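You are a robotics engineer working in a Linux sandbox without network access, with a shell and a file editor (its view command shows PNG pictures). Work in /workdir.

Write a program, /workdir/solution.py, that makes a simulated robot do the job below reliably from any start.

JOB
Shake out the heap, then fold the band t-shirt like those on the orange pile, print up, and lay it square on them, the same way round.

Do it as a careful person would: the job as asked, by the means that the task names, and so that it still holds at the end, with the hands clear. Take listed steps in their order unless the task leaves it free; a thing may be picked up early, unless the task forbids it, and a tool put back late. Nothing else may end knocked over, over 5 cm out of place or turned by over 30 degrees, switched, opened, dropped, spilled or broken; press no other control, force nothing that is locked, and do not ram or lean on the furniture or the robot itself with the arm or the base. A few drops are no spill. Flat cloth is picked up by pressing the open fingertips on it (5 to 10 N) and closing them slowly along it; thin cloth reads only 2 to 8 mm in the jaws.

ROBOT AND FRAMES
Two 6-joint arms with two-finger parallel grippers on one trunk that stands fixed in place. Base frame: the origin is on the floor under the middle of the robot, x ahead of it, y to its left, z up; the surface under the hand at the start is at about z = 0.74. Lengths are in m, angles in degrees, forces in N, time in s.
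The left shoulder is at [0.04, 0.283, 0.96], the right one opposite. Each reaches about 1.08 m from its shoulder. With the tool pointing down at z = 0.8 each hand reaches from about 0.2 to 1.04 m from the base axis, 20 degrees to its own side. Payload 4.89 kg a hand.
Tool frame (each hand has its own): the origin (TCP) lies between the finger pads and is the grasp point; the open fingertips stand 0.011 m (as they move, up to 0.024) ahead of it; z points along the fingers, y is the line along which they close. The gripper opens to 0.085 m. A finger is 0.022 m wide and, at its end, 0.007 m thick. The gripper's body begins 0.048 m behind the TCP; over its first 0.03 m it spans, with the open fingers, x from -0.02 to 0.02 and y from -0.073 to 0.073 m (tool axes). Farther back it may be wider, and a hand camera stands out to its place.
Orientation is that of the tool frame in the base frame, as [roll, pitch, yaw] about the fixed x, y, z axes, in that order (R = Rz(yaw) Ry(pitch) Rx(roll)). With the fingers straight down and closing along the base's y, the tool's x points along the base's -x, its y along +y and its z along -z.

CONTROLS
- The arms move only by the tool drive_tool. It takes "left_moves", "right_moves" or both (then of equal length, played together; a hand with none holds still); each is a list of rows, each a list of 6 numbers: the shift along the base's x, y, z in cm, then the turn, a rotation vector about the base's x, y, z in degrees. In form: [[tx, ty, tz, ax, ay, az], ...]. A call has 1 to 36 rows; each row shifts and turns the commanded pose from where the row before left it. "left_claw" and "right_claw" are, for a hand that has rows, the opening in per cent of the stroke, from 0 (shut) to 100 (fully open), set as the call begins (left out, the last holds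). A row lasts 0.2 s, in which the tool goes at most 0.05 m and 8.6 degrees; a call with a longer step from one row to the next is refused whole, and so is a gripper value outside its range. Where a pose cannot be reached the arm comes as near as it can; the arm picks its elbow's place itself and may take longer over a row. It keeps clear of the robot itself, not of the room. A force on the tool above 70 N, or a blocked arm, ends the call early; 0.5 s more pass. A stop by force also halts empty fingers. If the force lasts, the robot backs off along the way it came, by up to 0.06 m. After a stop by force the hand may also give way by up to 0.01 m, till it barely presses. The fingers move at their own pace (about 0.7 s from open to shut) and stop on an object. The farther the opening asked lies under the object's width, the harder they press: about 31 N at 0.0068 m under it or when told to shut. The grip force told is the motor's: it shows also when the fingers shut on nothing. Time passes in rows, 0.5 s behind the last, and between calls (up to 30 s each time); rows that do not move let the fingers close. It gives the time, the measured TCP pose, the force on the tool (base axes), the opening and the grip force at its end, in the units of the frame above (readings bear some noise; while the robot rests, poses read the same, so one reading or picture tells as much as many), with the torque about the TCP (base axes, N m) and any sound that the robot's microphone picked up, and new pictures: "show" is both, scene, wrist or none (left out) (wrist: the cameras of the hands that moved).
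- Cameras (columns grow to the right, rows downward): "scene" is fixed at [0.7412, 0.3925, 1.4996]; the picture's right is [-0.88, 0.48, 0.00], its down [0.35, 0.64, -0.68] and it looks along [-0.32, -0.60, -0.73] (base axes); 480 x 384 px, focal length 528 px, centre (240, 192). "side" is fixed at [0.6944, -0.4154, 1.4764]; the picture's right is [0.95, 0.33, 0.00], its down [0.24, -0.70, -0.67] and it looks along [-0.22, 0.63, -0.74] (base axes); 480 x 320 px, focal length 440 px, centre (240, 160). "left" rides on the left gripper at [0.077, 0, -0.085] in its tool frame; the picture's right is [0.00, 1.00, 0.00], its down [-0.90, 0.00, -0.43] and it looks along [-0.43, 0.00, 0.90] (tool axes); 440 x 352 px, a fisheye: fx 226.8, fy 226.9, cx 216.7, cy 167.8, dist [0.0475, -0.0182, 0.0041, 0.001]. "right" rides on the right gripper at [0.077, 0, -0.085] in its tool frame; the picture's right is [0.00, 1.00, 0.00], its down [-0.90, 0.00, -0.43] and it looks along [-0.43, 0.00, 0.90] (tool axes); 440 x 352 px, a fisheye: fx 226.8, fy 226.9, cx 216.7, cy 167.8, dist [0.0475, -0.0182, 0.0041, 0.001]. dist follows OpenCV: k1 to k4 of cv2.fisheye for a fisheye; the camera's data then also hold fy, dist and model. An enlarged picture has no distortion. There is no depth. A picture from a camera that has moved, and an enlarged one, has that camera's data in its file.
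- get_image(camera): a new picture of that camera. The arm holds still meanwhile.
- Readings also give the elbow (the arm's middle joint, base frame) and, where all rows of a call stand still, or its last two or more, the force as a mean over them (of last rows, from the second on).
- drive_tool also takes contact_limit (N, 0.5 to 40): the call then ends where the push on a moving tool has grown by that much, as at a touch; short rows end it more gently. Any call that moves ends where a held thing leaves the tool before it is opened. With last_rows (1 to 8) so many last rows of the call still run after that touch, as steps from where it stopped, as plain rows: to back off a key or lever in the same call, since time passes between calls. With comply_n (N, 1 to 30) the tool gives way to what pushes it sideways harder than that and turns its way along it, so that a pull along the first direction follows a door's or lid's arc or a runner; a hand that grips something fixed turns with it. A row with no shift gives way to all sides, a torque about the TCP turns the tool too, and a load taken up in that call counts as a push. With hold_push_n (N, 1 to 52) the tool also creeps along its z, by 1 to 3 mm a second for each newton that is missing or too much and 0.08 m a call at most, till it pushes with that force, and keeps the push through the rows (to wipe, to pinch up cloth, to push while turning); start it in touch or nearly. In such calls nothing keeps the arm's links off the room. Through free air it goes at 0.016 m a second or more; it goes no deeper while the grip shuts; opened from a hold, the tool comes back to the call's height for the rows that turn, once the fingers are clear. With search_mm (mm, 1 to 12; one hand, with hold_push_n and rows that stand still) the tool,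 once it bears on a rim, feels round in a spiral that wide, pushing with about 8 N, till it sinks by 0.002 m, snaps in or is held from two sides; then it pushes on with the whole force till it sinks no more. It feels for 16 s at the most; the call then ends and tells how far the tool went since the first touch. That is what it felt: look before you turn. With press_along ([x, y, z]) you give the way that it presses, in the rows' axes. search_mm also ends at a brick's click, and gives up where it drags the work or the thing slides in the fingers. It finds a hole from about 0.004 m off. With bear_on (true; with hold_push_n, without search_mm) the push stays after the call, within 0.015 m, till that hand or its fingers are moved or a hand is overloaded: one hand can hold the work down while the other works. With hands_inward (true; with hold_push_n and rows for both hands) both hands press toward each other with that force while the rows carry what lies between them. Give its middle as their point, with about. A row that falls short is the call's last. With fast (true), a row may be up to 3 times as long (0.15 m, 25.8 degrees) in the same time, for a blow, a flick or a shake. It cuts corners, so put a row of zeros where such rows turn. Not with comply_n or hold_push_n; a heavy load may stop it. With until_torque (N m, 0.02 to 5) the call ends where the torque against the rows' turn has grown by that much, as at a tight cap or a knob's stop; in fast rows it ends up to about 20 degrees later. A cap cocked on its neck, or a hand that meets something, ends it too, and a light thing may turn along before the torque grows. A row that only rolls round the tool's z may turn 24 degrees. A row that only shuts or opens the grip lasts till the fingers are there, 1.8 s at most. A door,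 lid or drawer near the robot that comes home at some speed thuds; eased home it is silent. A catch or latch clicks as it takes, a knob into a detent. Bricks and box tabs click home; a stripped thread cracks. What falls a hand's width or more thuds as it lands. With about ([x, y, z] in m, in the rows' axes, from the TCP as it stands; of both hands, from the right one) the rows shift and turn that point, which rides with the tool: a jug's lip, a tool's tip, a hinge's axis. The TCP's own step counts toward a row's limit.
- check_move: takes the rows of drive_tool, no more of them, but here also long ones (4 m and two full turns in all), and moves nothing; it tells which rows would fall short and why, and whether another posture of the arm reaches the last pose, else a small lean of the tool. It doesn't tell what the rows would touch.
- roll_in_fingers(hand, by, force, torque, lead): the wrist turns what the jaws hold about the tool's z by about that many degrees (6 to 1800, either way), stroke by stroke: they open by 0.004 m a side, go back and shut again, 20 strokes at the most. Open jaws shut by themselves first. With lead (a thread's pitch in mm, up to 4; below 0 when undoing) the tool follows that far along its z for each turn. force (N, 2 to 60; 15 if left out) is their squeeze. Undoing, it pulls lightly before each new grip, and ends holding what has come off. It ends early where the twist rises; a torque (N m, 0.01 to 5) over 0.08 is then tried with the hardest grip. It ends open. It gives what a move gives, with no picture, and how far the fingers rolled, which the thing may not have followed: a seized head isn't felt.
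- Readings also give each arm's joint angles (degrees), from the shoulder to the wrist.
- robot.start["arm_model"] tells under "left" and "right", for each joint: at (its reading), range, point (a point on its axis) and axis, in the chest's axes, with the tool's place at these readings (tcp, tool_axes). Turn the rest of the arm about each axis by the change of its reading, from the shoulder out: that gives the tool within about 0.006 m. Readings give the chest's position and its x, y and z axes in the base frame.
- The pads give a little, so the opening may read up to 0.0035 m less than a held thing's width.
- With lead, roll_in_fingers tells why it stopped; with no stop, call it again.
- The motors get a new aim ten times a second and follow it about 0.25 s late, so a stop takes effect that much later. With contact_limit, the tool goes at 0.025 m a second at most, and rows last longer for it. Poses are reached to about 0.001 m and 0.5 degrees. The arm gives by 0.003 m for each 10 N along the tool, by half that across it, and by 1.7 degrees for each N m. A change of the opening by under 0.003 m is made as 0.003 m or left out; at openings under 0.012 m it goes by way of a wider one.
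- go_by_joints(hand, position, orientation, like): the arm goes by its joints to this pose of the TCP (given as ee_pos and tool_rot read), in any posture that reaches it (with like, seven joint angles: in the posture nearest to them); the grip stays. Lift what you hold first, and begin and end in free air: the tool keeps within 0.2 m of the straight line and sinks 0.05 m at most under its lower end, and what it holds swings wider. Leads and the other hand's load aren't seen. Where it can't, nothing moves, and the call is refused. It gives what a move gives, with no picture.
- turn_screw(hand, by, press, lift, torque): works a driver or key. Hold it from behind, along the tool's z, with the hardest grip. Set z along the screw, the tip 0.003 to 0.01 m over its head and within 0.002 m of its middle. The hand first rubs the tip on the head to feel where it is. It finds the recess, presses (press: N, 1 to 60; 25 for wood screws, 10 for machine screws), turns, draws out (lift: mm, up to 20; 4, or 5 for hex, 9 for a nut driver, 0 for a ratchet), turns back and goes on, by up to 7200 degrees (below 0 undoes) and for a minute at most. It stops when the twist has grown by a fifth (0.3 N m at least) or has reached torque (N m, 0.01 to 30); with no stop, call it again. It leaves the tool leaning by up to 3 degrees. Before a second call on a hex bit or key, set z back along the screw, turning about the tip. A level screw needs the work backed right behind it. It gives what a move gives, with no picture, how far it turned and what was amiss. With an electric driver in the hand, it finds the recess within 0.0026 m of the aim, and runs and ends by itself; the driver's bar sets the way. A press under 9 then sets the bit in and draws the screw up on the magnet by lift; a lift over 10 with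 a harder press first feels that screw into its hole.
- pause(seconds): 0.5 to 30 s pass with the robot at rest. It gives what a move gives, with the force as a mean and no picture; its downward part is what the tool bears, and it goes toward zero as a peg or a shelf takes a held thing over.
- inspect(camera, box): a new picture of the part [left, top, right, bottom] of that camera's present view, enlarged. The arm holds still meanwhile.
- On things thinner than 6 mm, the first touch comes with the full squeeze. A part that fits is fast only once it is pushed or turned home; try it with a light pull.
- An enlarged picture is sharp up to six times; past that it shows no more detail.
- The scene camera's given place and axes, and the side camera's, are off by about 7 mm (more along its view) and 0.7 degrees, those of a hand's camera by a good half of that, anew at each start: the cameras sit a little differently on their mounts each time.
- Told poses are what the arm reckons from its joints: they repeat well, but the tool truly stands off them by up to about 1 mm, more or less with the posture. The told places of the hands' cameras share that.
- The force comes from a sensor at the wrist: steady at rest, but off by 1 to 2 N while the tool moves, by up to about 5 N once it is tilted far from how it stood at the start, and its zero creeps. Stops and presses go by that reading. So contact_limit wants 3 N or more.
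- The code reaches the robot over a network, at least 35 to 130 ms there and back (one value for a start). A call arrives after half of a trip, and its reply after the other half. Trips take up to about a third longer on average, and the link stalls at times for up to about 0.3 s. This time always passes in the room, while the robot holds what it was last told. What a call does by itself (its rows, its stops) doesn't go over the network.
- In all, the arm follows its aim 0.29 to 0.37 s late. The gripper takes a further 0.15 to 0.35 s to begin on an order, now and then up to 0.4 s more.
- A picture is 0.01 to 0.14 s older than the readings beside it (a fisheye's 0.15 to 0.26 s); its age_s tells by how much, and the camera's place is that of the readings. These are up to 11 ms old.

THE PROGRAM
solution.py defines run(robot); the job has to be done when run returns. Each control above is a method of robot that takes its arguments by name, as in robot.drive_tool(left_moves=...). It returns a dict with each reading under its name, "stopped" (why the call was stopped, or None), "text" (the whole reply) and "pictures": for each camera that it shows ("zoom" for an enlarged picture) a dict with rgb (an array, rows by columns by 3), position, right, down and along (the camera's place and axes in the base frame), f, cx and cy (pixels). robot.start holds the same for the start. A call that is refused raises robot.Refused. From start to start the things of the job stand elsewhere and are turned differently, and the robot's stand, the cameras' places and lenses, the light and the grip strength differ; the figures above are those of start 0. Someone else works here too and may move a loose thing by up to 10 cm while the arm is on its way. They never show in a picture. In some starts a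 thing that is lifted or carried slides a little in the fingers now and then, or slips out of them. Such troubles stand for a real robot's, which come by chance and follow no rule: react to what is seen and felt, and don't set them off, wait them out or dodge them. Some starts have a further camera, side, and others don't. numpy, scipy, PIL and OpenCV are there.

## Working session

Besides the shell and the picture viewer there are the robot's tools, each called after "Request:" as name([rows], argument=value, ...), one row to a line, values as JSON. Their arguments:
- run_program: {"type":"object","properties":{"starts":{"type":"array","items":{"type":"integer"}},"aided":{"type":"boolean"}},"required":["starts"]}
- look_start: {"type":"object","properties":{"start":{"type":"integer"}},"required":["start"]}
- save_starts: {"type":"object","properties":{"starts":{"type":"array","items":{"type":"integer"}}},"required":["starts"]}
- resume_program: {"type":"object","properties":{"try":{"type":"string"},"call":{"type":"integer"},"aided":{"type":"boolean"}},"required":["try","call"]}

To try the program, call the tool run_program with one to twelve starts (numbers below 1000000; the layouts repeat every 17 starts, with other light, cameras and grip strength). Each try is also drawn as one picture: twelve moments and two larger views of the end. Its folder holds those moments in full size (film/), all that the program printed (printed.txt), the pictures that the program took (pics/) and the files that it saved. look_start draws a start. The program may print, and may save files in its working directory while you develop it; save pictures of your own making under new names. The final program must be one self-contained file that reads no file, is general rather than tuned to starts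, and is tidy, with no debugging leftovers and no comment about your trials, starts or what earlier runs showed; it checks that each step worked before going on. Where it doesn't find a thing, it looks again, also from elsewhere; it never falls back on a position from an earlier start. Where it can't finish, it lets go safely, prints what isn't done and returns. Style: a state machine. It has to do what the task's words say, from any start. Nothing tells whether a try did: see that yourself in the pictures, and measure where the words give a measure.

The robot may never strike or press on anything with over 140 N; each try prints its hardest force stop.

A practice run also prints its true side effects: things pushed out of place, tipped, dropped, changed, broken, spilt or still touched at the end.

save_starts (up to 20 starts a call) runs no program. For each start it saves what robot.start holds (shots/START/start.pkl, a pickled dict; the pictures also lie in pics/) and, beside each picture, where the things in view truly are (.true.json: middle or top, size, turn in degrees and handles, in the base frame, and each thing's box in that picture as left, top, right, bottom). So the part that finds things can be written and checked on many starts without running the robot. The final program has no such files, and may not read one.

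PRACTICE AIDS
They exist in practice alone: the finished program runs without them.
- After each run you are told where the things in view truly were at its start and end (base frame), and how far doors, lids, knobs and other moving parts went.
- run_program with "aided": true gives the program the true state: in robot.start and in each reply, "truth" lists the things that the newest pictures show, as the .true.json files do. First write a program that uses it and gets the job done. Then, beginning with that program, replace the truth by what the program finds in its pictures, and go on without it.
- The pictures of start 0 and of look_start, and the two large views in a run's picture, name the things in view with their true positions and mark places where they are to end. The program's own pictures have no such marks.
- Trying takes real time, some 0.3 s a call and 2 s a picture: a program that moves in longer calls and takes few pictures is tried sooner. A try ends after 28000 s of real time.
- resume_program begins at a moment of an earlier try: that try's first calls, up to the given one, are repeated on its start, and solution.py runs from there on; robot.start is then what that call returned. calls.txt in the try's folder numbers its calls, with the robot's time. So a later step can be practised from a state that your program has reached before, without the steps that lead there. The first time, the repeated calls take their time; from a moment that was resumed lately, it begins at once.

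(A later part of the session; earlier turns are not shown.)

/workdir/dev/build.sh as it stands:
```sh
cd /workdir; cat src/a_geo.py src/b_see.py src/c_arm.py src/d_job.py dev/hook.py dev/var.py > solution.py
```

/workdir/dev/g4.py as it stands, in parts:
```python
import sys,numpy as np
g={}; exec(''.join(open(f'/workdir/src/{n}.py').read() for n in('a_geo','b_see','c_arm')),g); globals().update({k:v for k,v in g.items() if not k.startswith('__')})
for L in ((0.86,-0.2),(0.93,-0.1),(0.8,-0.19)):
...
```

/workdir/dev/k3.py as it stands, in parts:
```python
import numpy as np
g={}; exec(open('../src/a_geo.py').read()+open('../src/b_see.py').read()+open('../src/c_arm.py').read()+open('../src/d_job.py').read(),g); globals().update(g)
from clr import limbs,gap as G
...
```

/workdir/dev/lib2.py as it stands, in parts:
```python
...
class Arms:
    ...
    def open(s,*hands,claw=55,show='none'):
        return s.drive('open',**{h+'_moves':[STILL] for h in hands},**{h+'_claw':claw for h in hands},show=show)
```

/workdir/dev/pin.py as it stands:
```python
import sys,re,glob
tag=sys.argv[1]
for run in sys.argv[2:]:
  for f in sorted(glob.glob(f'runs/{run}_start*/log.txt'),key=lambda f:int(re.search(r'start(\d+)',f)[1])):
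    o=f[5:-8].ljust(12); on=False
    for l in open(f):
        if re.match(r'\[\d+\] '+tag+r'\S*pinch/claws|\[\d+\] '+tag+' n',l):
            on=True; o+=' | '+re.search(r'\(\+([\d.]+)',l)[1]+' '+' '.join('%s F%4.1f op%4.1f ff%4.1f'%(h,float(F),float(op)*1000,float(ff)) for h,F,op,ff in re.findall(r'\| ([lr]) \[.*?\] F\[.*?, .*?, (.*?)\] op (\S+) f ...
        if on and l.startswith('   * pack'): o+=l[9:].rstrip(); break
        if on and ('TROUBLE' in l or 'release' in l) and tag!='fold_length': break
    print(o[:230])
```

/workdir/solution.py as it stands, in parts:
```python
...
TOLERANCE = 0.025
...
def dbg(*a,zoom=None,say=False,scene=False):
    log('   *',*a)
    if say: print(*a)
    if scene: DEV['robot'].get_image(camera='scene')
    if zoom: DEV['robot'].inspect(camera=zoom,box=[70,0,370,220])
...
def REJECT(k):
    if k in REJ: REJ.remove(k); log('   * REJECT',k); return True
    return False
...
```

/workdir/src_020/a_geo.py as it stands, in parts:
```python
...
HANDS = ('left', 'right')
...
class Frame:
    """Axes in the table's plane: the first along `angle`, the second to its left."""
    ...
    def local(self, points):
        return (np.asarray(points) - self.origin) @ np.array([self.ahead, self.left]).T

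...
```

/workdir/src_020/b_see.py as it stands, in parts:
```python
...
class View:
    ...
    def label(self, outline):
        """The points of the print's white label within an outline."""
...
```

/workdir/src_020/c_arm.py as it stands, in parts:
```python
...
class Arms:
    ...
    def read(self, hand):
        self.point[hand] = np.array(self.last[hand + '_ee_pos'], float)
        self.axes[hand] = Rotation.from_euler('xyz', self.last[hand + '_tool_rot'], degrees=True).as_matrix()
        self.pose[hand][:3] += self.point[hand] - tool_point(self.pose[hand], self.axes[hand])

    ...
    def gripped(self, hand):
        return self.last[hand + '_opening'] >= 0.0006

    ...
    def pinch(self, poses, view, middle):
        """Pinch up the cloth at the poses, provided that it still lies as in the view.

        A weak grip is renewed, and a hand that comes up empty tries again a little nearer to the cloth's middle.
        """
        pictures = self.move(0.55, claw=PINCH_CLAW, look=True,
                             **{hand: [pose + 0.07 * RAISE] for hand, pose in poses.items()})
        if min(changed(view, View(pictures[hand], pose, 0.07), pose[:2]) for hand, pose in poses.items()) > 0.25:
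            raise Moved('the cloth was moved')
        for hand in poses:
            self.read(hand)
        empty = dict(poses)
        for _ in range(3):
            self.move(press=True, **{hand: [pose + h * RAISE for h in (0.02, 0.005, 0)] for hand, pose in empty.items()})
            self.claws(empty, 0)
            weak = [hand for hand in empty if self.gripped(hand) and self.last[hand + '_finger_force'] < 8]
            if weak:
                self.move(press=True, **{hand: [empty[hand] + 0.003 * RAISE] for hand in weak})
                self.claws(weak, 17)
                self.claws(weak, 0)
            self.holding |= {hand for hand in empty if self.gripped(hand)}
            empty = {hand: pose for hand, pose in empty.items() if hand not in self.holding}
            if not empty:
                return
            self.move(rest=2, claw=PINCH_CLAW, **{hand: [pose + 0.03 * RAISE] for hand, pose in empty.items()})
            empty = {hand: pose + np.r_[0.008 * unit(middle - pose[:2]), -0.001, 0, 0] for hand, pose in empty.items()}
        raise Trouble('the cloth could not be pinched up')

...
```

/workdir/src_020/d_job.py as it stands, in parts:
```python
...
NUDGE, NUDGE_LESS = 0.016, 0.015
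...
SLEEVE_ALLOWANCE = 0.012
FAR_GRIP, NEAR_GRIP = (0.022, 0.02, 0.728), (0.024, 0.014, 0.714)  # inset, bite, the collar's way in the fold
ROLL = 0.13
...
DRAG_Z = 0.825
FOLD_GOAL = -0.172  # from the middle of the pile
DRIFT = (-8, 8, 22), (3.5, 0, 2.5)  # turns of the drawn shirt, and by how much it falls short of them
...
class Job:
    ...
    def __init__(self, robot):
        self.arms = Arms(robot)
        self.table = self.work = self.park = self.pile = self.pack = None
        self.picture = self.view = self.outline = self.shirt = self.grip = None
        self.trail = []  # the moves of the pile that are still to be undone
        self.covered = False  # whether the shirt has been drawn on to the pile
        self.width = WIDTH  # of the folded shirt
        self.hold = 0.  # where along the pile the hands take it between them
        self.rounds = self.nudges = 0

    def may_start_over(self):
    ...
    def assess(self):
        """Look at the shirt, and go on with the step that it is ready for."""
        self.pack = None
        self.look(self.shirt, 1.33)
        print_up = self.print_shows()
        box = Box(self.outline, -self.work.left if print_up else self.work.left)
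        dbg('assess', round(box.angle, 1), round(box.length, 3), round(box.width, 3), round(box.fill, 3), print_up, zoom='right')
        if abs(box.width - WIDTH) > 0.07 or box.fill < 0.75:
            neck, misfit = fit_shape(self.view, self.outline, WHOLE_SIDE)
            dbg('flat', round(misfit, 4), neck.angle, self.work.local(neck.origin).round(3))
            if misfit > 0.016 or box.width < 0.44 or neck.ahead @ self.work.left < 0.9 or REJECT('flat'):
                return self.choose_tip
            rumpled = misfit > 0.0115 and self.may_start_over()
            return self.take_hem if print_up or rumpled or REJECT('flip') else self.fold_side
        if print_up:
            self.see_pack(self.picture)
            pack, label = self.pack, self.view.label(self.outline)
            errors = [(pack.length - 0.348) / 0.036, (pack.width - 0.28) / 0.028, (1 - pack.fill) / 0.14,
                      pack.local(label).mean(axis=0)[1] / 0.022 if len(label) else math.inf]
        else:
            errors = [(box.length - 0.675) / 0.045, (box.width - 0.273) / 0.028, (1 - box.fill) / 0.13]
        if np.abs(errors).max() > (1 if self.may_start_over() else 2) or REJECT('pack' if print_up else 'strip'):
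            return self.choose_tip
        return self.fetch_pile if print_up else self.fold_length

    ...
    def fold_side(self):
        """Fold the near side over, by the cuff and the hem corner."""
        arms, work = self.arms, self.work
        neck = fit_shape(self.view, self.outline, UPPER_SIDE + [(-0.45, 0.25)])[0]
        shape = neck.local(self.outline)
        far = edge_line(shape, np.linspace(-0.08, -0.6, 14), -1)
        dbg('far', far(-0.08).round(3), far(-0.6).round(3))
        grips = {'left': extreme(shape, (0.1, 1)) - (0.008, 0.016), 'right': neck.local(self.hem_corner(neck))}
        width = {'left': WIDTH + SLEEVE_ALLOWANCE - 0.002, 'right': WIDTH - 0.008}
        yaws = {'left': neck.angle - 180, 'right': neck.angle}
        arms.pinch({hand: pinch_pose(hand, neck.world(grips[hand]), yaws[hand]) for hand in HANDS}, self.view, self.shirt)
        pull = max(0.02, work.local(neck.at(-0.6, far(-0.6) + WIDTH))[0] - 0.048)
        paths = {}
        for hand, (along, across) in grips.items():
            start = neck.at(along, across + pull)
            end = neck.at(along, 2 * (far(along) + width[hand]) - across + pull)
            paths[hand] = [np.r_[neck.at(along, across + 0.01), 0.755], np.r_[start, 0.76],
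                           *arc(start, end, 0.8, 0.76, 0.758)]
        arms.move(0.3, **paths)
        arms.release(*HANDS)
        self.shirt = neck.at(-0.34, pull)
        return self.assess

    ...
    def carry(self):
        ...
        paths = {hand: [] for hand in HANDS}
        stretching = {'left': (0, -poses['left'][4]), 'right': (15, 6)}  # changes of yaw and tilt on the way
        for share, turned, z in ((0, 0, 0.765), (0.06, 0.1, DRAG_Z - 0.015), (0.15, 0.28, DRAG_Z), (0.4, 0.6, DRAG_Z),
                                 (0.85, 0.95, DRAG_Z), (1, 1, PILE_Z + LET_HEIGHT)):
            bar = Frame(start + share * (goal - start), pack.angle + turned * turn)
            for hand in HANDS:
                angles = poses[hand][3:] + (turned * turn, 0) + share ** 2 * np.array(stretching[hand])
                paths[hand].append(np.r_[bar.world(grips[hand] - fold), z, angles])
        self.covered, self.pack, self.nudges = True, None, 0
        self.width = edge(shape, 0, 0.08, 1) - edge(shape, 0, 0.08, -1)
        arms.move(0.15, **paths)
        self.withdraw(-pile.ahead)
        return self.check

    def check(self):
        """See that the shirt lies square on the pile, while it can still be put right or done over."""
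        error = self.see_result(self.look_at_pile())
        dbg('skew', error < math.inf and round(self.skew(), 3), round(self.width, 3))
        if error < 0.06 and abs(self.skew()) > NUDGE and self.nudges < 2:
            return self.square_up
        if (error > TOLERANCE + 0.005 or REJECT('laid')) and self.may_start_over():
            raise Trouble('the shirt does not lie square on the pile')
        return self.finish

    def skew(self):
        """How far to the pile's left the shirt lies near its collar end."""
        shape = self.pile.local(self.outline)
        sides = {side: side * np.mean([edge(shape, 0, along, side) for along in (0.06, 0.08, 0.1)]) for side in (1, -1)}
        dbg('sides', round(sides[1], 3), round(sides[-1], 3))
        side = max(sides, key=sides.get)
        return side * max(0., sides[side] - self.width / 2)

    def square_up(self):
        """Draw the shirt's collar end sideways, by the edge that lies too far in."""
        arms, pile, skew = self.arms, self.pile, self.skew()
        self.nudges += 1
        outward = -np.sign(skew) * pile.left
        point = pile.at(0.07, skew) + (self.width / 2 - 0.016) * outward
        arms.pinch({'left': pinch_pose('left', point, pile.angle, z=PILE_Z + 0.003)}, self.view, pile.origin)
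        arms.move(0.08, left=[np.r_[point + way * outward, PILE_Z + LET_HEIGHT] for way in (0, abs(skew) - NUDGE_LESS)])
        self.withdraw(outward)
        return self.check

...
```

```bash
cd /workdir; python dev/pin.py carry 019 020 | cut -c1-200; python dev/pin.py shake 019 020 | cut -c1-200; python dev/pin.py fold_side 019 020 | cut -c1-200; python dev/pin.py take_tail 019 020 | cut -c1-200
```

```text
019_start1  
019_start16 
019_start17  | 3.1 l F22.1 op 6.7 ff37.3 r F12.7 op 6.5 ff25.4 | 4.7 l F 1.2 op 5.6 ff32.0 r F-0.3 op 5.3 ff44.7
019_start18 
019_start20  | 2.0 l F 4.8 op 9.7 ff15.6 r F 5.3 op10.5 ff 3.4 | 2.1 r F 2.7 op14.7 ff 0.2 | 5.7 r F 3.4 op 6.3 ff 4.7 | 4.7 l F 0.5 op 8.4 ff27.6 r F 1.2 op 4.0 ff41.2
019_start22  | 5.7 l F20.7 op 7.3 ff28.0 r F11.4 op 7.3 ff15.7 | 5.3 l F 0.7 op 5.5 ff21.7 r F-1.4 op 6.7 ff14.1
019_start23  | 5.7 l F20.1 op10.8 ff32.0 r F13.3 op 6.5 ff12.6 | 4.7 l F 1.1 op 8.4 ff31.0 r F 0.7 op 4.4 ff31.6
019_start25  | 3.6 l F20.5 op 8.4 ff41.0 r F15.0 op 4.3 ff41.1 | 4.9 l F 0.7 op 7.6 ff36.8 r F 1.0 op 4.0 ff40.9
019_start27  | 3.0 l F19.7 op 9.5 ff42.7 r F13.7 op 7.5 ff27.0 | 5.5 l F 1.2 op 8.5 ff37.1 r F 0.9 op 7.1 ff25.2
019_start33  | 5.7 l F15.4 op 9.5 ff41.1 r F12.4 op 7.5 ff19.1 | 5.9 l F 1.3 op 8.5 ff38.5 r F-0.3 op 6.5 ff14.5
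019_start35  | 3.5 l F15.9 op10.8 ff24.4 r F14.5 op 4.4 ff26.2 | 5.6 l F 0.8 op 9.1 ff18.9 r F-0.1 op 4.0 ff26.0
019_start50 
020_start1   | 3.9 l F12.6 op 8.8 ff27.7 r F14.4 op 8.1 ff21.9 | 4.7 l F-0.5 op 8.1 ff26.2 r F 1.3 op 7.2 ff19.7
020_start16  | 3.3 l F12.5 op 8.3 ff25.1 r F12.2 op 6.8 ff26.0 | 5.4 l F 0.0 op 7.5 ff22.1 r F-0.9 op 6.0 ff23.6
020_start17  | 2.2 l F20.6 op 5.6 ff29.7 r F11.9 op 7.2 ff29.9 | 5.5 l F 0.0 op 3.6 ff44.7 r F-0.6 op 6.7 ff27.4
020_start18  | 5.8 l F17.3 op 3.5 ff39.0 r F13.6 op 6.5 ff11.9 | 4.7 l F 1.2 op 3.5 ff38.8 r F-2.1 op 5.3 ff 7.4
020_start21  | 3.4 l F24.5 op 7.2 ff35.2 r F16.1 op 4.5 ff40.4 | 4.7 l F 0.8 op 6.4 ff31.0 r F-0.7 op 3.5 ff40.0
020_start24  | 3.4 l F21.1 op10.7 ff25.0 r F12.7 op 7.3 ff13.5 | 4.9 l F 0.4 op 8.8 ff20.6 r F-1.6 op 6.5 ff11.4
020_start26  | 3.2 l F15.5 op11.2 ff20.1 r F13.0 op 4.0 ff23.0 | 4.8 l F-0.3 op 9.6 ff16.3 r F-0.1 op 4.0 ff22.6
020_start33  | 3.4 l F17.3 op 7.3 ff28.9 r F11.6 op 4.7 ff41.0 | 4.6 l F 1.4 op 6.5 ff26.0 r F-0.5 op 4.5 ff40.9
020_start35  | 5.8 l F13.8 op12.7 ff24.1 r F16.3 op 7.2 ff11.4 | 4.8 l F 1.1 op10.8 ff18.6 r F-0.1 op 4.7 ff25.6
020_start50  | 3.5 l F19.0 op 8.8 ff27.5 r F10.4 op 6.5 ff22.2 | 4.9 l F 0.9 op 7.2 ff23.0 r F-1.5 op 5.9 ff20.7
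020_start52  | 5.8 l F16.2 op 7.1 ff12.8 r F14.4 op 6.0 ff29.9 | 5.5 l F 0.6 op 3.6 ff39.4 r F-0.3 op 5.6 ff27.7
020_start67  | 3.4 l F17.1 op 7.6 ff39.6 r F14.5 op 6.5 ff32.3 | 4.6 l F 0.9 op 6.5 ff35.2 r F 0.6 op 6.1 ff30.9
019_start1   | 5.7 l F 7.3 op 5.2 ff 4.3 | 1.2 l F 2.9 op14.0 ff 0.0 | 5.7 l F 2.5 op 5.2 ff 3.0 | 3.8 l F-0.2 op 3.2 ff28.3 r F-0.4 op 4.0 ff27.2 | 3.7 l F-0.6 op 3.2 ff27.9 r F 0.0 op 4.0 ff27.9 | 4
019_start16 
019_start17  | 2.5 l F 9.4 op 3.6 ff44.7 | 2.9 l F-0.6 op 3.6 ff45.1 r F-1.2 op 4.3 ff44.8 | 2.9 l F 0.0 op 3.6 ff45.2 r F-1.4 op 4.3 ff44.5 | 4.8 l F 0.3 op 3.6 ff44.9 r F 0.4 op 4.3 ff44.6
019_start18  | 2.3 l F 8.3 op 4.0 ff38.5 | 3.8 l F-0.7 op 4.0 ff39.4 r F-1.3 op 4.0 ff38.8 | 3.0 l F-0.2 op 4.0 ff38.5 r F-1.4 op 4.0 ff38.6 | 5.8 l F 1.3 op 4.0 ff38.5 r F-0.5 op 4.0 ff38.6
019_start20  | 5.7 l F 8.7 op 4.8 ff12.0 | 3.1 l F-0.6 op 4.4 ff10.9 r F-0.6 op 4.0 ff40.8 | 2.9 l F-0.7 op 4.4 ff11.3 r F-0.2 op 4.0 ff40.9 | 4.7 l F 0.4 op 4.8 ff11.3 r F 0.1 op 4.0 ff41.5
019_start22  | 5.7 l F 8.3 op 3.5 ff14.8 | 3.5 l F-0.2 op 3.5 ff13.8 r F-1.2 op 4.0 ff36.0 | 3.7 l F-0.5 op 3.5 ff13.5 r F-1.4 op 4.0 ff36.2 | 5.6 l F 0.5 op 3.5 ff14.1 r F 0.4 op 4.0 ff35.8
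019_start23  | 2.9 l F 8.7 op 3.6 ff31.7 | 3.3 l F-0.6 op 3.2 ff31.9 r F-0.6 op 5.1 ff21.3 | 2.9 l F-0.6 op 3.2 ff31.5 r F-0.9 op 5.1 ff21.1 | 4.7 l F 0.7 op 3.2 ff32.0 r F 0.2 op 5.1 ff21.1
019_start25  | 4.0 l F 9.9 op 3.2 ff41.3 | 3.1 l F-0.8 op 3.2 ff41.0 r F-0.5 op 4.8 ff40.8 | 3.1 l F-0.2 op 3.2 ff41.3 r F-1.8 op 4.8 ff41.1 | 4.8 l F 1.2 op 3.2 ff40.9 r F-0.2 op 4.8 ff40.6
019_start27  | 3.2 l F 9.7 op 3.1 ff43.4 | 3.8 l F-0.7 op 3.1 ff43.5 r F-0.4 op 4.4 ff43.6 | 2.9 l F-0.7 op 3.1 ff43.4 r F-1.4 op 4.4 ff43.6 | 5.6 l F 0.8 op 3.1 ff43.8 r F-1.0 op 4.4 ff43.6
019_start33  | 2.9 l F 9.0 op 4.0 ff29.6 | 3.0 l F-0.8 op 4.0 ff28.8 r F-0.8 op 5.3 ff10.3 | 2.9 l F-0.4 op 4.0 ff29.2 r F-0.2 op 5.3 ff 9.8 | 5.0 l F 1.6 op 4.0 ff29.3 r F 1.4 op 5.3 ff10.8
019_start35  | 2.6 l F 6.6 op 4.4 ff16.8 | 3.0 l F-0.7 op 4.4 ff16.7 r F-0.9 op 3.6 ff25.5 | 3.0 l F-0.5 op 4.4 ff16.1 r F-0.6 op 3.6 ff26.0 | 5.9 l F 0.7 op 4.4 ff16.9 r F 0.5 op 3.6 ff26.0
019_start50  | 2.7 l F 8.3 op 3.6 ff27.6 | 4.0 l F-1.0 op 3.6 ff27.5 r F-0.6 op 4.3 ff26.9 | 3.0 l F-0.3 op 3.6 ff28.2 r F-1.2 op 4.3 ff27.9 | 5.8 l F 0.0 op 3.6 ff28.2 r F 1.5 op 4.3 ff28.1
020_start1   | 3.1 l F 7.2 op 3.6 ff27.4 | 2.8 l F-1.1 op 3.6 ff27.9 r F-0.5 op 4.4 ff27.9 | 2.9 l F 0.0 op 3.6 ff27.8 r F-0.4 op 4.4 ff28.1 | 5.8 l F-0.2 op 3.6 ff27.8 r F 0.3 op 4.4 ff27.9
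020_start16  | 2.5 l F 5.9 op 3.6 ff34.1 | 3.6 l F-0.6 op 3.6 ff33.9 r F 0.1 op 3.6 ff33.8 | 2.9 l F-0.5 op 3.6 ff33.4 r F-0.5 op 3.6 ff33.8 | 4.9 l F 0.3 op 3.1 ff33.5 r F 1.5 op 3.1 ff33.7
020_start17  | 2.8 l F 9.6 op 4.0 ff45.1 | 3.8 l F-1.3 op 3.6 ff44.9 r F-0.6 op 4.8 ff44.9 | 3.0 l F-0.2 op 3.6 ff44.5 r F-1.1 op 4.3 ff44.7 | 4.9 l F 0.2 op 4.0 ff45.1 r F-0.3 op 4.3 ff44.7
020_start18  | 2.6 l F 7.9 op 3.5 ff39.3 | 3.1 l F 0.3 op 3.5 ff38.7 r F-1.4 op 4.0 ff38.8 | 2.9 l F 0.1 op 3.5 ff38.7 r F-1.6 op 4.0 ff38.8 | 5.0 l F 1.5 op 3.5 ff38.6 r F-0.1 op 4.0 ff38.6
020_start21  | 3.0 l F 7.7 op 3.2 ff39.9 | 3.9 l F-0.3 op 3.2 ff39.7 r F-1.3 op 4.5 ff39.6 | 3.1 l F-0.2 op 3.2 ff40.1 r F-1.7 op 4.5 ff39.4 | 5.9 l F 0.4 op 3.2 ff40.3 r F-0.3 op 4.5 ff39.7
020_start24  | 3.0 l F13.2 op 4.0 ff25.0 | 4.0 l F-0.5 op 3.5 ff24.6 r F-1.2 op 3.5 ff21.3 | 3.0 l F-0.4 op 3.5 ff25.0 r F-0.2 op 3.5 ff20.6 | 5.9 l F 1.3 op 3.5 ff24.7 r F 0.5 op 3.5 ff20.7
020_start26  | 3.0 l F11.0 op 3.6 ff22.8 | 3.0 l F-1.1 op 3.6 ff23.2 r F-0.9 op 5.3 ff16.1 | 3.0 l F-1.2 op 3.6 ff23.0 r F 0.0 op 5.3 ff16.2 | 5.9 l F 0.0 op 3.6 ff22.8 r F 0.9 op 5.3 ff16.4
020_start33  | 5.7 l F 6.4 op 4.0 ff14.4 | 3.7 l F-0.6 op 4.0 ff12.7 r F-0.7 op 4.7 ff40.7 | 3.9 l F-0.3 op 4.0 ff13.1 r F-0.5 op 4.7 ff40.3 | 5.1 l F 1.3 op 4.0 ff13.1 r F 1.0 op 4.7 ff40.9
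020_start35  | 5.8 l F 5.5 op 4.4 ff 7.3 | 1.4 l F 0.5 op14.1 ff 0.0 | 1.6 l F 1.3 op 3.6 ff25.7 | 2.9 l F-0.2 op 3.6 ff25.8 r F-0.3 op 4.0 ff26.0 | 3.0 l F 0.3 op 3.6 ff25.7 r F-1.8 op 4.0 ff25.7 | 5
020_start50  | 5.9 l F 8.0 op 4.9 ff 4.8 | 1.4 l F 2.8 op14.4 ff 0.0 | 2.0 l F 2.6 op 3.6 ff27.9 | 4.0 l F-0.4 op 3.6 ff28.0 r F-0.4 op 4.0 ff27.6 | 3.2 l F-0.8 op 3.6 ff27.6 r F-0.8 op 4.0 ff27.8 | 5
020_start52  | 2.6 l F 5.7 op 4.1 ff39.8 | 3.1 l F-1.0 op 4.1 ff40.0 r F-1.1 op 4.1 ff 7.4 | 3.0 l F 0.2 op 3.6 ff39.7 r F-2.1 op 4.1 ff 6.9 | 5.8 l F 0.3 op 3.6 ff39.7 r F 0.2 op 4.1 ff 6.6
020_start67  | 5.7 l F 8.6 op 4.0 ff 8.0 | 3.3 l F-0.7 op 4.0 ff 6.7 r F-0.1 op 3.6 ff43.8 | 3.9 l F-0.9 op 4.0 ff 7.2 r F 0.1 op 3.6 ff43.6 | 5.1 l F 1.2 op 4.0 ff 7.6 r F 0.8 op 3.6 ff43.6
019_start1  
019_start16 
019_start17  | 5.7 l F 8.7 op 3.6 ff18.7 r F 7.3 op 3.2 ff17.8 | 3.7 l F 0.3 op 3.6 ff18.7 r F 0.1 op 3.2 ff16.8
019_start18  | 4.0 l F 6.5 op 2.7 ff38.4 r F10.3 op 3.5 ff38.9 | 3.7 l F 0.5 op 2.7 ff38.3 r F-0.3 op 3.5 ff39.2
019_start20  | 2.1 l F 7.0 op 2.7 ff40.6 r F 7.3 op 2.3 ff40.6 | 3.7 l F-0.4 op 2.7 ff40.6 r F 0.6 op 2.3 ff41.0
019_start22  | 5.6 l F 8.4 op 2.7 ff36.1 r F 7.2 op 4.5 ff 5.2 | 1.3 r F 3.5 op14.0 ff 0.0 | 1.2 r F 2.0 op 3.2 ff35.8 | 3.8 l F 0.7 op 2.7 ff35.3 r F-0.4 op 3.2 ff36.4
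019_start23  | 5.7 l F 9.4 op 2.9 ff31.6 r F 9.6 op 7.2 ff 3.7 | 1.3 r F 3.2 op14.1 ff 0.1 | 5.7 r F 2.6 op 4.4 ff 4.3 | 3.5 l F 0.4 op 2.9 ff31.9 r F 0.9 op 2.9 ff31.5
019_start25  | 5.9 l F 2.7 op 3.2 ff12.7 r F10.6 op 3.2 ff40.7 | 3.9 l F 0.7 op 3.2 ff12.8 r F 0.1 op 3.2 ff40.3
019_start27  | 5.7 l F 7.1 op 3.1 ff43.9 r F 7.4 op 6.8 ff10.8 | 3.8 l F 0.6 op 3.1 ff43.3 r F 0.4 op 6.5 ff 9.4
019_start33  | 2.1 l F 6.9 op 2.5 ff40.5 r F 9.1 op 3.2 ff40.9 | 4.7 l F 1.0 op 2.5 ff40.5 r F 1.0 op 3.2 ff41.1
019_start35  | 5.8 l F 5.6 op 3.2 ff25.8 r F 9.3 op 6.1 ff 4.3 | 1.4 r F 2.8 op14.4 ff 0.0 | 1.8 r F 1.3 op 3.6 ff26.3 | 3.8 l F 0.9 op 3.2 ff25.5 r F 0.1 op 3.6 ff25.8
019_start50  | 5.8 l F 9.1 op 3.6 ff 9.1 r F 8.4 op 4.0 ff 7.8 | 1.3 r F 4.3 op14.8 ff 0.1 | 1.6 r F 3.7 op 3.2 ff27.9 | 3.8 l F-0.1 op 3.6 ff 8.9 r F 0.2 op 3.2 ff28.0
020_start1   | 2.8 l F 6.4 op 3.6 ff27.9 r F 7.6 op 3.6 ff27.8 | 3.9 l F 0.3 op 3.2 ff27.9 r F 0.4 op 3.6 ff28.3
020_start16  | 1.9 l F 7.2 op 3.1 ff33.9 r F 9.6 op 3.1 ff34.1 | 4.5 l F 0.3 op 3.1 ff34.0 r F 1.2 op 3.1 ff33.8
020_start17  | 2.6 l F 8.1 op 3.2 ff44.8 r F 7.0 op 3.2 ff44.4 | 3.9 l F 0.6 op 3.2 ff45.2 r F 0.6 op 3.2 ff44.3
020_start18  | 3.6 l F 9.3 op 2.7 ff38.9 r F 8.2 op 3.2 ff38.6 | 4.7 l F 0.5 op 2.7 ff39.0 r F-0.1 op 3.2 ff38.9
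020_start21  | 2.4 l F 6.9 op 2.9 ff40.1 r F 9.6 op 4.0 ff40.0 | 3.8 l F 0.6 op 2.9 ff40.2 r F 0.0 op 4.0 ff39.6
020_start24  | 2.0 l F12.8 op 3.2 ff23.2 r F 6.3 op 3.5 ff24.9 | 3.8 l F 0.8 op 2.7 ff23.2 r F 0.5 op 3.5 ff25.0
020_start26  | 3.0 l F 6.2 op 3.6 ff23.2 r F10.2 op 4.0 ff22.4 | 3.8 l F-0.2 op 3.6 ff22.8 r F 1.2 op 4.0 ff23.2
020_start33  | 5.8 l F 7.2 op 4.5 ff 5.0 r F 8.5 op 4.0 ff41.1 | 1.6 l F 3.0 op14.0 ff 0.0 | 5.7 l F 2.6 op 3.5 ff13.6 | 3.8 l F 0.7 op 3.5 ff13.5 r F 1.2 op 4.0 ff40.8
020_start35  | 2.2 l F 7.1 op 2.9 ff25.9 r F 8.5 op 3.6 ff25.9 | 3.8 l F 0.0 op 2.9 ff25.9 r F 0.2 op 3.6 ff25.9
020_start50  | 3.4 l F 6.7 op 3.2 ff28.4 r F 8.6 op 3.6 ff27.7 | 3.8 l F 0.4 op 3.2 ff27.6 r F 0.6 op 3.6 ff27.8
020_start52  | 2.2 l F 5.8 op 2.7 ff39.9 r F 9.5 op 4.8 ff23.7 | 3.7 l F-0.5 op 2.7 ff39.8 r F 0.4 op 4.4 ff39.4
020_start67  | 1.8 l F 6.2 op 2.1 ff42.0 r F 6.6 op 3.2 ff43.5 | 3.7 l F 0.3 op 2.1 ff41.7 r F 0.8 op 3.2 ff43.5
019_start1   | 1.6 r F 3.3 op 4.4 ff27.9 | 4.0 l F-0.1 op 4.4 ff27.8 r F-0.7 op 4.0 ff28.4 | 2.9 l F 0.5 op 4.0 ff27.2 r F 0.4 op 4.0 ff27.4
019_start16  | 2.6 r F 4.8 op 6.0 ff25.7 | 3.5 l F-0.9 op 6.5 ff22.1 r F 0.1 op 5.7 ff25.5 | 3.7 l F-0.4 op 6.5 ff22.0 r F 0.5 op 5.7 ff25.8
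019_start17  | 3.7 r F 8.1 op 4.3 ff45.1 | 2.7 l F-0.9 op 5.3 ff45.0 r F-1.8 op 4.3 ff44.8 | 3.8 l F-0.1 op 5.3 ff44.5 r F-0.6 op 4.3 ff44.8
019_start18  | 2.4 r F 7.4 op 4.0 ff38.8 | 3.9 l F-0.3 op 4.7 ff39.0 r F-1.1 op 4.0 ff38.9 | 3.9 l F 0.0 op 4.7 ff38.6 r F-0.1 op 4.0 ff38.2
019_start20  | 1.7 r F 3.5 op 4.0 ff41.0 | 2.9 l F-0.6 op 6.1 ff21.0 r F-0.7 op 4.0 ff40.9 | 4.0 l F 0.3 op 6.1 ff21.0 r F 0.3 op 4.0 ff41.1
019_start22  | 1.8 r F 3.2 op 4.0 ff35.6 | 4.0 l F-0.6 op 4.7 ff36.2 r F-0.9 op 4.0 ff35.7 | 3.8 l F 0.4 op 4.7 ff35.6 r F-0.5 op 4.0 ff35.6
019_start23  | 2.9 r F 4.0 op 5.1 ff21.6 | 2.7 l F-0.9 op 7.2 ff15.9 r F-0.6 op 5.1 ff21.3 | 2.9 l F 0.2 op 7.2 ff16.5 r F 0.1 op 5.1 ff21.3
019_start25  | 3.0 r F 8.4 op 4.8 ff41.1 | 2.9 l F-0.6 op 4.3 ff40.9 r F-1.2 op 4.8 ff40.6 | 3.0 l F 0.4 op 4.3 ff40.5 r F 0.0 op 4.8 ff41.0
019_start27  | 5.7 r F 5.0 op 6.1 ff 7.6 | 1.3 r F 0.3 op15.0 ff 0.1 | 1.6 r F 0.8 op 4.4 ff43.8 | 2.5 l F-1.4 op 4.4 ff43.2 r F-0.6 op 4.4 ff43.8 | 3.8 l F-0.1 op 4.4 ff44.2 r F-0.2 op 4.4 ff44.0
019_start33  | 5.8 r F 5.4 op 5.3 ff10.9 | 3.0 l F-0.2 op 4.7 ff40.7 r F-0.3 op 5.3 ff10.4 | 3.0 l F 0.3 op 4.7 ff41.2 r F-0.6 op 5.3 ff10.5
019_start35  | 2.0 r F 7.4 op 4.4 ff25.4 | 3.4 l F-0.2 op 4.4 ff15.3 r F-0.1 op 3.6 ff25.5 | 3.9 l F 0.7 op 4.4 ff16.0 r F 0.0 op 3.6 ff25.5
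019_start50  | 3.6 r F 3.5 op 4.9 ff27.8 | 2.8 l F-0.6 op 5.6 ff17.6 r F-0.8 op 4.9 ff27.5 | 3.2 l F-0.2 op 5.6 ff17.0 r F 0.6 op 4.3 ff27.1
020_start1   | 2.5 r F 3.2 op 4.4 ff27.7 | 3.8 l F-0.6 op 3.6 ff28.0 r F-0.8 op 4.4 ff27.8 | 3.7 l F 0.0 op 3.6 ff27.2 r F 0.7 op 4.4 ff27.5
020_start16  | 2.1 r F 5.7 op 3.6 ff34.1 | 3.5 l F-0.5 op 6.5 ff26.5 r F-0.3 op 3.6 ff33.8 | 3.7 l F-0.2 op 6.5 ff26.3 r F 1.7 op 3.6 ff33.6
020_start17  | 2.5 r F 7.8 op 4.8 ff44.8 | 3.7 l F-1.0 op 5.3 ff44.7 r F-0.8 op 4.8 ff44.8 | 3.8 l F 0.1 op 5.3 ff45.0 r F-0.2 op 4.8 ff44.5
020_start18  | 1.8 r F 3.9 op 4.0 ff39.1 | 3.0 l F-0.2 op 4.5 ff38.4 r F-1.2 op 4.0 ff38.9 | 3.3 l F 0.9 op 4.0 ff39.2 r F-0.3 op 4.0 ff39.1
020_start21  | 5.8 r F 5.4 op 6.4 ff 6.2 | 2.4 r F 2.3 op14.4 ff 0.5 | 1.7 r F 3.0 op 4.5 ff40.0 | 2.8 l F-0.8 op 7.2 ff20.4 r F-0.7 op 4.5 ff40.2 | 3.0 l F 0.0 op 7.2 ff20.3 r F-0.3 op 4.5 ff39.9
020_start24  | 1.8 r F 8.2 op 3.5 ff21.0 | 3.3 l F-0.8 op 5.5 ff18.4 r F-1.4 op 3.5 ff21.1 | 3.1 l F 0.4 op 5.5 ff18.8 r F 0.2 op 3.5 ff20.4
020_start26  | 2.6 r F 5.7 op 5.3 ff16.4 | 3.8 l F-0.8 op 6.5 ff18.6 r F-0.3 op 5.3 ff15.8 | 3.9 l F 0.0 op 6.5 ff18.4 r F 0.6 op 5.3 ff16.3
020_start33  | 5.7 r F 7.5 op 6.5 ff 9.8 | 3.8 l F-0.2 op 4.0 ff40.8 r F 0.0 op 6.0 ff 9.0 | 3.6 l F 0.5 op 4.0 ff40.9 r F-1.0 op 4.7 ff40.8
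020_start35  | 2.9 r F 7.1 op 4.0 ff26.2 | 4.0 l F-0.2 op 4.4 ff26.1 r F-0.3 op 4.0 ff25.9 | 3.9 l F 0.1 op 4.4 ff26.2 r F 0.0 op 4.0 ff26.3
020_start50  | 2.7 r F 5.6 op 4.3 ff27.8 | 4.2 l F-0.4 op 6.5 ff18.1 r F-0.2 op 4.0 ff27.5 | 3.2 l F 0.2 op 6.5 ff18.1 r F 0.5 op 4.0 ff28.2
020_start52  | 5.7 r F 7.3 op 4.8 ff10.4 | 3.9 l F-0.1 op 5.3 ff39.7 r F-2.0 op 4.1 ff 7.0 | 3.9 l F 0.3 op 4.8 ff39.8 r F-1.2 op 4.1 ff 6.8
020_start67  | 2.1 r F 6.4 op 4.0 ff43.3 | 2.9 l F 0.0 op 6.8 ff31.2 r F-0.2 op 3.6 ff43.8 | 3.8 l F 0.5 op 6.8 ff31.4 r F 0.7 op 3.6 ff44.1
```

```bash
cd /workdir; python - <<'E'
import re
p='src/d_job.py'; s=open(p).read()
def rep(a,b):
    global s
    assert s.count(a)==1,(a,s.count(a)); s=s.replace(a,b)
rep("(0.022, 0.02, 0.728), (0.024, 0.014, 0.714)","(0.022, 0.02, 0.744), (0.024, 0.014, 0.73)")
rep("FOLD_GOAL = -0.172","FOLD_GOAL = -0.176")
rep("""            errors = [(pack.length - 0.348) / 0.036, (pack.width - 0.28) / 0.028, (1 - pack.fill) / 0.14,
                      pack.local(label).mean(axis=0)[1] / 0.022 if len(label) else math.inf]
""","""            along, across = pack.local(label).mean(axis=0) if len(label) else (math.inf, math.inf)
            errors = [(pack.length - 0.36) / 0.029, (pack.width - 0.28) / 0.028, (1 - pack.fill) / 0.14,
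                      (pack.length / 2 + along - 0.162) / 0.027, across / 0.022]
""")
rep("""        paths = {}
        for hand in HANDS:
            start, end = Frame(starts[hand], strip.angle), Frame(ends[hand] + shift * strip.ahead, strip.angle)
""","""        swerve = 0.12 * max(0., shift - 0.2)  # in a long draw the hem swings to the far side
        paths = {}
        for hand in HANDS:
            start = Frame(starts[hand], strip.angle)
            end = Frame(ends[hand] + shift * strip.ahead - swerve * strip.left, strip.angle)
""")
rep("""        if error < 0.06 and abs(self.skew()) > NUDGE and self.nudges < 2:
            return self.square_up
""","""        if error < 0.05 and not self.nudged and abs(self.skew()) > NUDGE:
            return self.square_up
""")
rep("""        \"\"\"How far to the pile's left the shirt lies near its collar end.\"\"\"
""","""        \"\"\"How far to the pile's left the shirt's upper half lies near its collar end.\"\"\"
""")
rep("""        return side * max(0., sides[side] - self.width / 2)
""","""        label = self.pile.local(self.view.label(self.outline)).mean(axis=0)[1]
        return side * max(0., min(sides[side] - self.width / 2, side * label + 0.008))
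""")
rep("        self.nudges += 1\n","        self.nudged = True\n")
rep("self.covered, self.pack, self.nudges = True, None, 0","self.covered, self.pack, self.nudged = True, None, False")
rep("        self.rounds = self.nudges = 0\n","        self.rounds = 0  # how often the shirt has been lifted and shaken\n        self.nudged = False\n")
open(p,'w').write(s)
p='src/c_arm.py'; s=open(p).read()
rep("""            weak = [hand for hand in empty if self.gripped(hand) and self.last[hand + '_finger_force'] < 8]
""","""            weak = [hand for hand in empty if self.gripped(hand) and self.last[hand + '_finger_force']
                    < max(8, 0.02 / self.last[hand + '_opening'])]
""")
open(p,'w').write(s)
E
cat dev/ms.sh; sed -n 1,200p dev/mock2.py
```

```text
cd /workdir/dev; python mock2.py "$@" 2>&1 | python -c "
import sys,re
for l in sys.stdin:
    m=re.search(r'GAP (-?[\d.]+)',l)
    if 'clock' in l or 'place' in l or 'lane' in l or 'spread' in l or 'shift' in l or 'Error' in l or 'line' in l or 'TROUBLE' in l or 'LOW' in l or 'FAR' in l or (m and float(m[1])<0.038): print(l.rstrip()[:150])
"
"""Kinematic stand-in with drawn pictures."""
import pickle, json, sys, numpy as np, cv2, math, time
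from scipy.spatial.transform import Rotation
from clr import limbs,gap
from lib1 import LAY
PILE={0:(.476,.592,-18),1:(.9,.13,-45),2:(.472,.507,1),3:(.544,.501,12),4:(.448,.536,10),5:(.485,.366,-9),6:(.574,.55,7),7:(.467,.699,-15),8:(.491,.676,-5),9:(.459,.573,17),10:(.521,.648,16),11:(.562,.531,-13),12:(.453,.672,-3),13:(.466,.724,0),14:(.528,.401,0),15:(.478,.573,18),16:(.674,.418,10)}
def tf(o,a,P):
    c,s=math.cos(math.radians(a)),math.sin(math.radians(a)); return np.array(o)+np.array(P,float)@np.array([[c,s],[-s,c]])
rows,cols=np.mgrid[:352,:440]; x=(cols-216.7)/226.8; y=(rows-167.8)/226.9; td=np.hypot(x,y)+1e-9; t=td.copy(); K=[0.0475,-0.0182,0.0041,0.001]
for _ in range(8): t=td/(1+t*t*np.polyval(K[::-1],t*t))
RAY=np.dstack([np.sin(t)*x/td,np.sin(t)*y/td,np.cos(t)])
HALF=[(-0.02,0),(-.016,.045),(0,.08),(-.06,.214),(-.163,.384),(-.28,.31),(-.273,.26),(-.36,.25),(-.685,.25)]
class Mock:
    class Refused(Exception): pass
    def __init__(s,k):
        s.k=k; s.start=pickle.load(open(f'/workdir/shots/{k}/start.pkl','rb')); s.st=dict(s.start); s.st['text']=''; s.T=(LAY[k][1:],-45 if k==1 else 0); s.stage='survey'; s.job=None
    def world(s):
        f=sys._getframe(); names=[]
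        while f:
            names.append(f.f_code.co_name)
            if type(f.f_locals.get('self')).__name__=='Job': s.job=f.f_locals['self']
            f=f.f_back
        im=np.full((700,700,3),(110,90,75),np.uint8); px=lambda P:np.int32(np.round((P-[-0.4,-1.3])/0.004))
        T=lambda P:tf(*s.T,P); fill=lambda P,c:cv2.fillPoly(im,[px(P)],c); O=(200,120,40); W=(235,230,220)
        fill(T([(.59,-2),(2,-2),(2,2),(.59,2)]),(70,30,55)); fill(T([(0,0),(0,-.4),(.59,-.4),(.59,1.5),(-.25,1.5),(-.25,0)]),(140,140,145))
        rect=lambda a,b,c,d:[(a,c),(b,c),(b,d),(a,d)]; p=PILE[s.k]
        J=s.job
        if J is not None and (J.trail or J.covered): p=(*(J.pile.origin+(0.005,0)),J.pile.angle)
        fill(tf(p[:2],p[2],rect(-.177,.177,-.136,.136)),O); fill(tf(p[:2],p[2],rect(-.075,0,-.075,.075)),W)
        if s.job is not None and s.job.table is not None and 'survey' not in names and (s.k==1 or s.stage!='survey'): T=s.job.work.world
        if s.stage=='pack':
            v=J.work.local(s.place)[1]; fill(T(rect(.05,.33,v-.175,v+.175)),O); fill(T(rect(.12,.26,v,v+.07)),W)
        elif s.stage=='strip': fill(T([(.05,-.32),(.33,-.32),(.33,.34),(.27,.365),(.11,.365),(.05,.34)]),O)
        elif s.stage=='flat': fill(T(tf((.275,.365),88,HALF+[(-.685,-.14),(-.03,-.14),(0,-.08),(-.016,-.045)])),O)
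        elif s.stage=='done': pass
        elif 'find_shoulder' in names or 'shake' in names:
            if 'find_shoulder' in names and not hasattr(s,'dl'): s.dl=J.work.local(J.shirt)[1]-0.15
            T=J.work.world; fill(T(tf((.19,.355+s.dl),130,HALF+[(-.1,-.3),(0,-.08),(-.016,-.045)])),O); fill(T(tf((.19,.355+s.dl),130,rect(-.22,-.16,0,.06))),W)
        elif 'take_tail' in names or ('lift' in names and s.st['left_ee_pos'][2]>1.1 and s.st['left_opening']<0.01):
            fill(tf(s.st['left_ee_pos'][:2],s.T[1],[(-.03,-.44),(.02,-.35),(.03,-.1),(-.08,-.1),(-.1,-.35)]),O)
        elif 'check' not in names: fill(T([(.12,.08),(.17,-.12),(.33,-.1),(.35,.05),(.2,.07)]),O)
        return im
    def pic(s,h):
        R=Rotation.from_euler('xyz',s.st[h+'_tool_rot'],degrees=True).as_matrix(); p=np.array(s.st[h+'_ee_pos'])+R@[0.077,0,-0.085]
        A=np.array([R@v for v in ([0,1,0],[-.903,0,-.43],[-.43,0,.903])]); d=RAY@A; k=(0.745-p[2])/np.minimum(d[...,2],-1e-3)
        im=cv2.remap(s.world(),np.float32((p[0]+k*d[...,0]+0.4)/0.004),np.float32((p[1]+k*d[...,1]+1.3)/0.004),cv2.INTER_LINEAR)
        for P in ([(135,205),(170,205),(170,260),(100,352),(0,352),(0,280),(100,250)],[(305,205),(270,205),(270,260),(340,352),(440,352),(440,280),(340,250)]): cv2.fillPoly(im,[np.int32(P)],(30,30,30))
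        return dict(rgb=im,position=p,right=A[0],down=A[1],along=A[2],f=226.8,fy=226.9,cx=216.7,cy=167.8,dist=K,model='fisheye')
    def drive_tool(s,**kw):
        f=sys._getframe(); names=[]
        while f: names.append(f.f_code.co_name); f=f.f_back
        if 'release' in names:
            for a,b in (('shake','flat'),('fold_side','strip'),('fold_length','pack'),('carry','done')):
                if a in names: s.stage=b; s.place=None
        if s.stage=='pack' and s.place is None and 'assess' in names: s.place=s.job.shirt.copy()
        s.st=dict(s.st); n={len(kw[h+'_moves']) for h in ('left','right') if h+'_moves' in kw}; assert len(n)==1; n=n.pop(); assert 1<=n<=36
        p={h:np.array(s.st[h+'_ee_pos'],float) for h in ('left','right')}; R={h:Rotation.from_euler('xyz',s.st[h+'_tool_rot'],degrees=True) for h in p}
        f=3 if kw.get('fast') else 1; worst=(9,); low=9; far=0; j6=0
        mid=p['right']+kw['about'] if 'about' in kw else None
        for j in range(n):
            if mid is not None:
                r=kw['right_moves'][j]; Q=Rotation.from_rotvec(r[3:],degrees=True)
                for h in p: p[h]=mid+Q.apply(p[h]-mid)
                mid=mid+np.array(r[:3])/100
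            for h in p:
                if h+'_moves' not in kw: assert h+'_claw' not in kw; continue
                r=kw[h+'_moves'][j]; assert np.linalg.norm(r[:3])<=5*f and np.linalg.norm(r[3:])<=8.6*f,r
                p[h]=p[h]+np.array(r[:3])/100*(0.7 if kw.get('contact_limit',9)<5 else 0.3 if 'contact_limit' in kw else 1); R[h]=Rotation.from_rotvec(r[3:],degrees=True)*R[h]
                low=min(low,(p[h]+R[h].apply([0.115,0,-0.09]))[2]); L=limbs(h,p[h],R[h].as_matrix()); far=max(far,np.linalg.norm(L[1][1]-L[8][1]))
            worst=min(worst,gap(*[limbs(h,p[h],R[h].as_matrix()) for h in p]))
        for h in p:
            s.st[h+'_ee_pos']=[round(float(x),4) for x in p[h]]; s.st[h+'_tool_rot']=list(R[h].as_euler('xyz',degrees=True))
            if h+'_claw' in kw: s.st[h+'_opening']=kw[h+'_claw']*0.00085 or 0.003; s.st[h+'_finger_force']=0 if kw[h+'_claw'] else 20
        s.st['clock']=round(s.st['clock']+0.2*n+0.75,1); s.st['pictures']={h:s.pic(h) for h in p if h+'_moves' in kw} if kw.get('show','none')!='none' else {}
        s.st['stopped']='touch' if 'contact_limit' in kw else None
        s.st['text']=(f'GAP {worst[0]:.3f} {worst[1:]}' if worst[0]<0.05 else '')+(f' LOW {low:.3f}' if low<0.78 else '')+(f' FAR {far:.3f}' if far>0.808 else '')
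        return s.st
    def get_image(s,camera): return dict(s.st,pictures={camera:s.pic(camera) if camera in ('left','right') else s.start['pictures'][camera]})
    def inspect(s,camera,box): return dict(s.st,pictures={})
    def pause(s,seconds): return s.st
    def check_move(s,**kw): return dict(text='ok')
if __name__=='__main__':
  for k in map(int,sys.argv[1:]):
    g={}; exec(open('/workdir/solution.py').read(),g); m=Mock(k); t=time.time(); g['run'](m); g['LOG'].close(); print(k,'clock',m.st['clock'],'cpu',round(time.time()-t,1))
    for l in open('log.txt'):
        if any(w in l for w in ('GAP','LOW','FAR ')): print('   ',l[:34].strip(),'...',l[l.rindex('ff '):].strip())
        elif any(w in l for w in ('shift','TROUBLE','lane','spread')): print('   ',l.strip())
```

```bash
cd /workdir; cat > dev/var.py <<'E'
VAR={k:{'MOST_ROUNDS':7,'REJ':[r]} for k,r in {0:'strip',2:'pack',3:'laid',5:'strip',6:'pack',7:'laid',11:'strip',12:'pack',14:'laid',1:'strip',16:'pack',13:'flip'}.items()}
E
cat > dev/tidy.py <<'E'
import re
s=''.join(open(f'/workdir/src/{n}.py').read() for n in ('a_geo','b_see','c_arm','d_job'))
s=''.join(l for l in s.splitlines(True) if not l.lstrip().startswith('dbg('))
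s=re.sub(r"\((error > TOLERANCE \+ 0.005) or REJECT\('laid'\)\)",r"\1",s)
s=re.sub(r" or REJECT\([^()]*\)","",s)
assert 'dbg' not in s and 'REJECT' not in s
s=re.sub(r'\n{4,}','\n\n\n',s)
open('/workdir/solution.py','w').write(s)
compile(s,'solution.py','exec')
print(len(s.splitlines()),'lines, longest',max(map(len,s.splitlines())))
E
python dev/tidy.py; cp dev/var.py /tmp/var.py; echo 'VAR={}' > dev/var.py; sh dev/build.sh; sh dev/ms.sh 0 1 5 16 14 7; cp /tmp/var.py dev/var.py; sh dev/build.sh
```

```text
1197 lines, longest 128
0 clock 171.8 cpu 1.9
    * lane [ 0.   -0.01] 0.0 90
    * spread [0.02 0.12]
    * shift left 0.07 strip [0.582 0.326] 93.7 right 0.879
    * fetch shift [ 0.   -0.06] hold 0 0.1 place [0.581 0.279] -86.0 pack -86.0 strain 0.0 reach 0.947
    [78] finish/return_pile/swing_pile ... ff 0 GAP 0.037 (0, 4)
1 clock 157.2 cpu 1.8
    * lane [-0.21  0.14] 0.29 135
    * spread [0.02 0.  ]
    * shift right 0.21 strip [ 0.68 -0.03] 70.2 right 0.944
    [42] fold_length/withdraw n3 clk 7 ... ff 0 GAP 0.033 (4, 0)
    [43] fold_length/withdraw n3 clk 8 ... ff 0 GAP 0.022 (4, 0)
    * fetch shift [ 0. -0.] hold -0.08 0.53 place [0.654 0.079] -99.8 pack -109.6 strain 0.19 reach 0.855
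    [53] fetch_pile/move_pile/swing_pi ... ff 0 GAP 0.006 (0, 4)
    [73] finish/return_pile/swing_pile ... ff 0 GAP 0.001 (0, 4)
    [74] finish/return_pile/swing_pile ... ff 0 GAP 0.019 (0, 4)
    [75] finish/return_pile/swing_pile ... ff 0 GAP 0.036 (0, 4)
5 clock 154.0 cpu 1.7
    * lane [0.   0.13] 0.0 90
    * spread [0.02 0.08]
    * shift left 0.25 strip [0.641 0.187] 94.1 right 0.933
    * fetch shift [ 0. -0.] hold 0 0.03 place [0.619 0.318] -84.0 pack -85.7 strain 0.0 reach 0.992
    [73] finish/return_pile/swing_pile ... ff 0 GAP 0.035 (0, 4)
16 clock 162.3 cpu 1.7
    * lane [-0.1   0.05] 0.1 195
    * spread [0.02 0.1 ]
    * shift left 0.31 strip [0.712 0.25 ] 99.4 right 1.049
    * fetch shift [ 0. -0.] hold -0.04 0.59 place [0.557 0.424] -61.2 pack -80.9 strain 0.02 reach 0.991
    [57] fetch_pile/move_pile/swing_pi ... ff 0 GAP 0.022 (0, 4)
    [69] carry/withdraw n3 clk 131.2 ( ... ff 0 GAP 0.035 (0, 6)
    [75] finish/return_pile/swing_pile ... ff 0 GAP 0.027 (0, 4)
    [76] finish/return_pile/swing_pile ... ff 0 GAP 0.022 (0, 4)
    [77] finish/return_pile/swing_pile ... ff 0 GAP 0.034 (0, 4)
14 clock 155.8 cpu 1.8
    * lane [0.   0.13] 0.0 90
    * spread [0.02 0.12]
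    * shift left 0.25 strip [0.641 0.186] 94.2 right 0.932
    * fetch shift [ 0. -0.] hold 0 0.03 place [0.619 0.318] -84.0 pack -85.6 strain 0.0 reach 0.992
    [73] finish/return_pile/swing_pile ... ff 0 GAP 0.036 (0, 4)
7 clock 173.0 cpu 2.0
    * lane [ 0.   -0.11] 0.0 90
    * spread [0.02 0.12]
    * shift left 0.02 strip [0.594 0.422] 93.7 right 0.924
    * fetch shift [ 0.   -0.18] hold 0 0.24 place [0.587 0.327] -84.4 pack -86.0 strain 0.0 reach 0.988
    [59] fetch_pile/move_pile/swing_pi ... ff 0 GAP 0.036 (0, 4)
    [78] finish/return_pile/swing_pile ... ff 0 GAP 0.033 (0, 4)
```

```bash
cd /workdir; rm -rf src_021; cp -r src src_021; tail -2 solution.py
```

```text
    _run(DEV['robot'])
VAR={k:{'MOST_ROUNDS':7,'REJ':[r]} for k,r in {0:'strip',2:'pack',3:'laid',5:'strip',6:'pack',7:'laid',11:'strip',12:'pack',14:'laid',1:'strip',16:'pack',13:'flip'}.items()}
```

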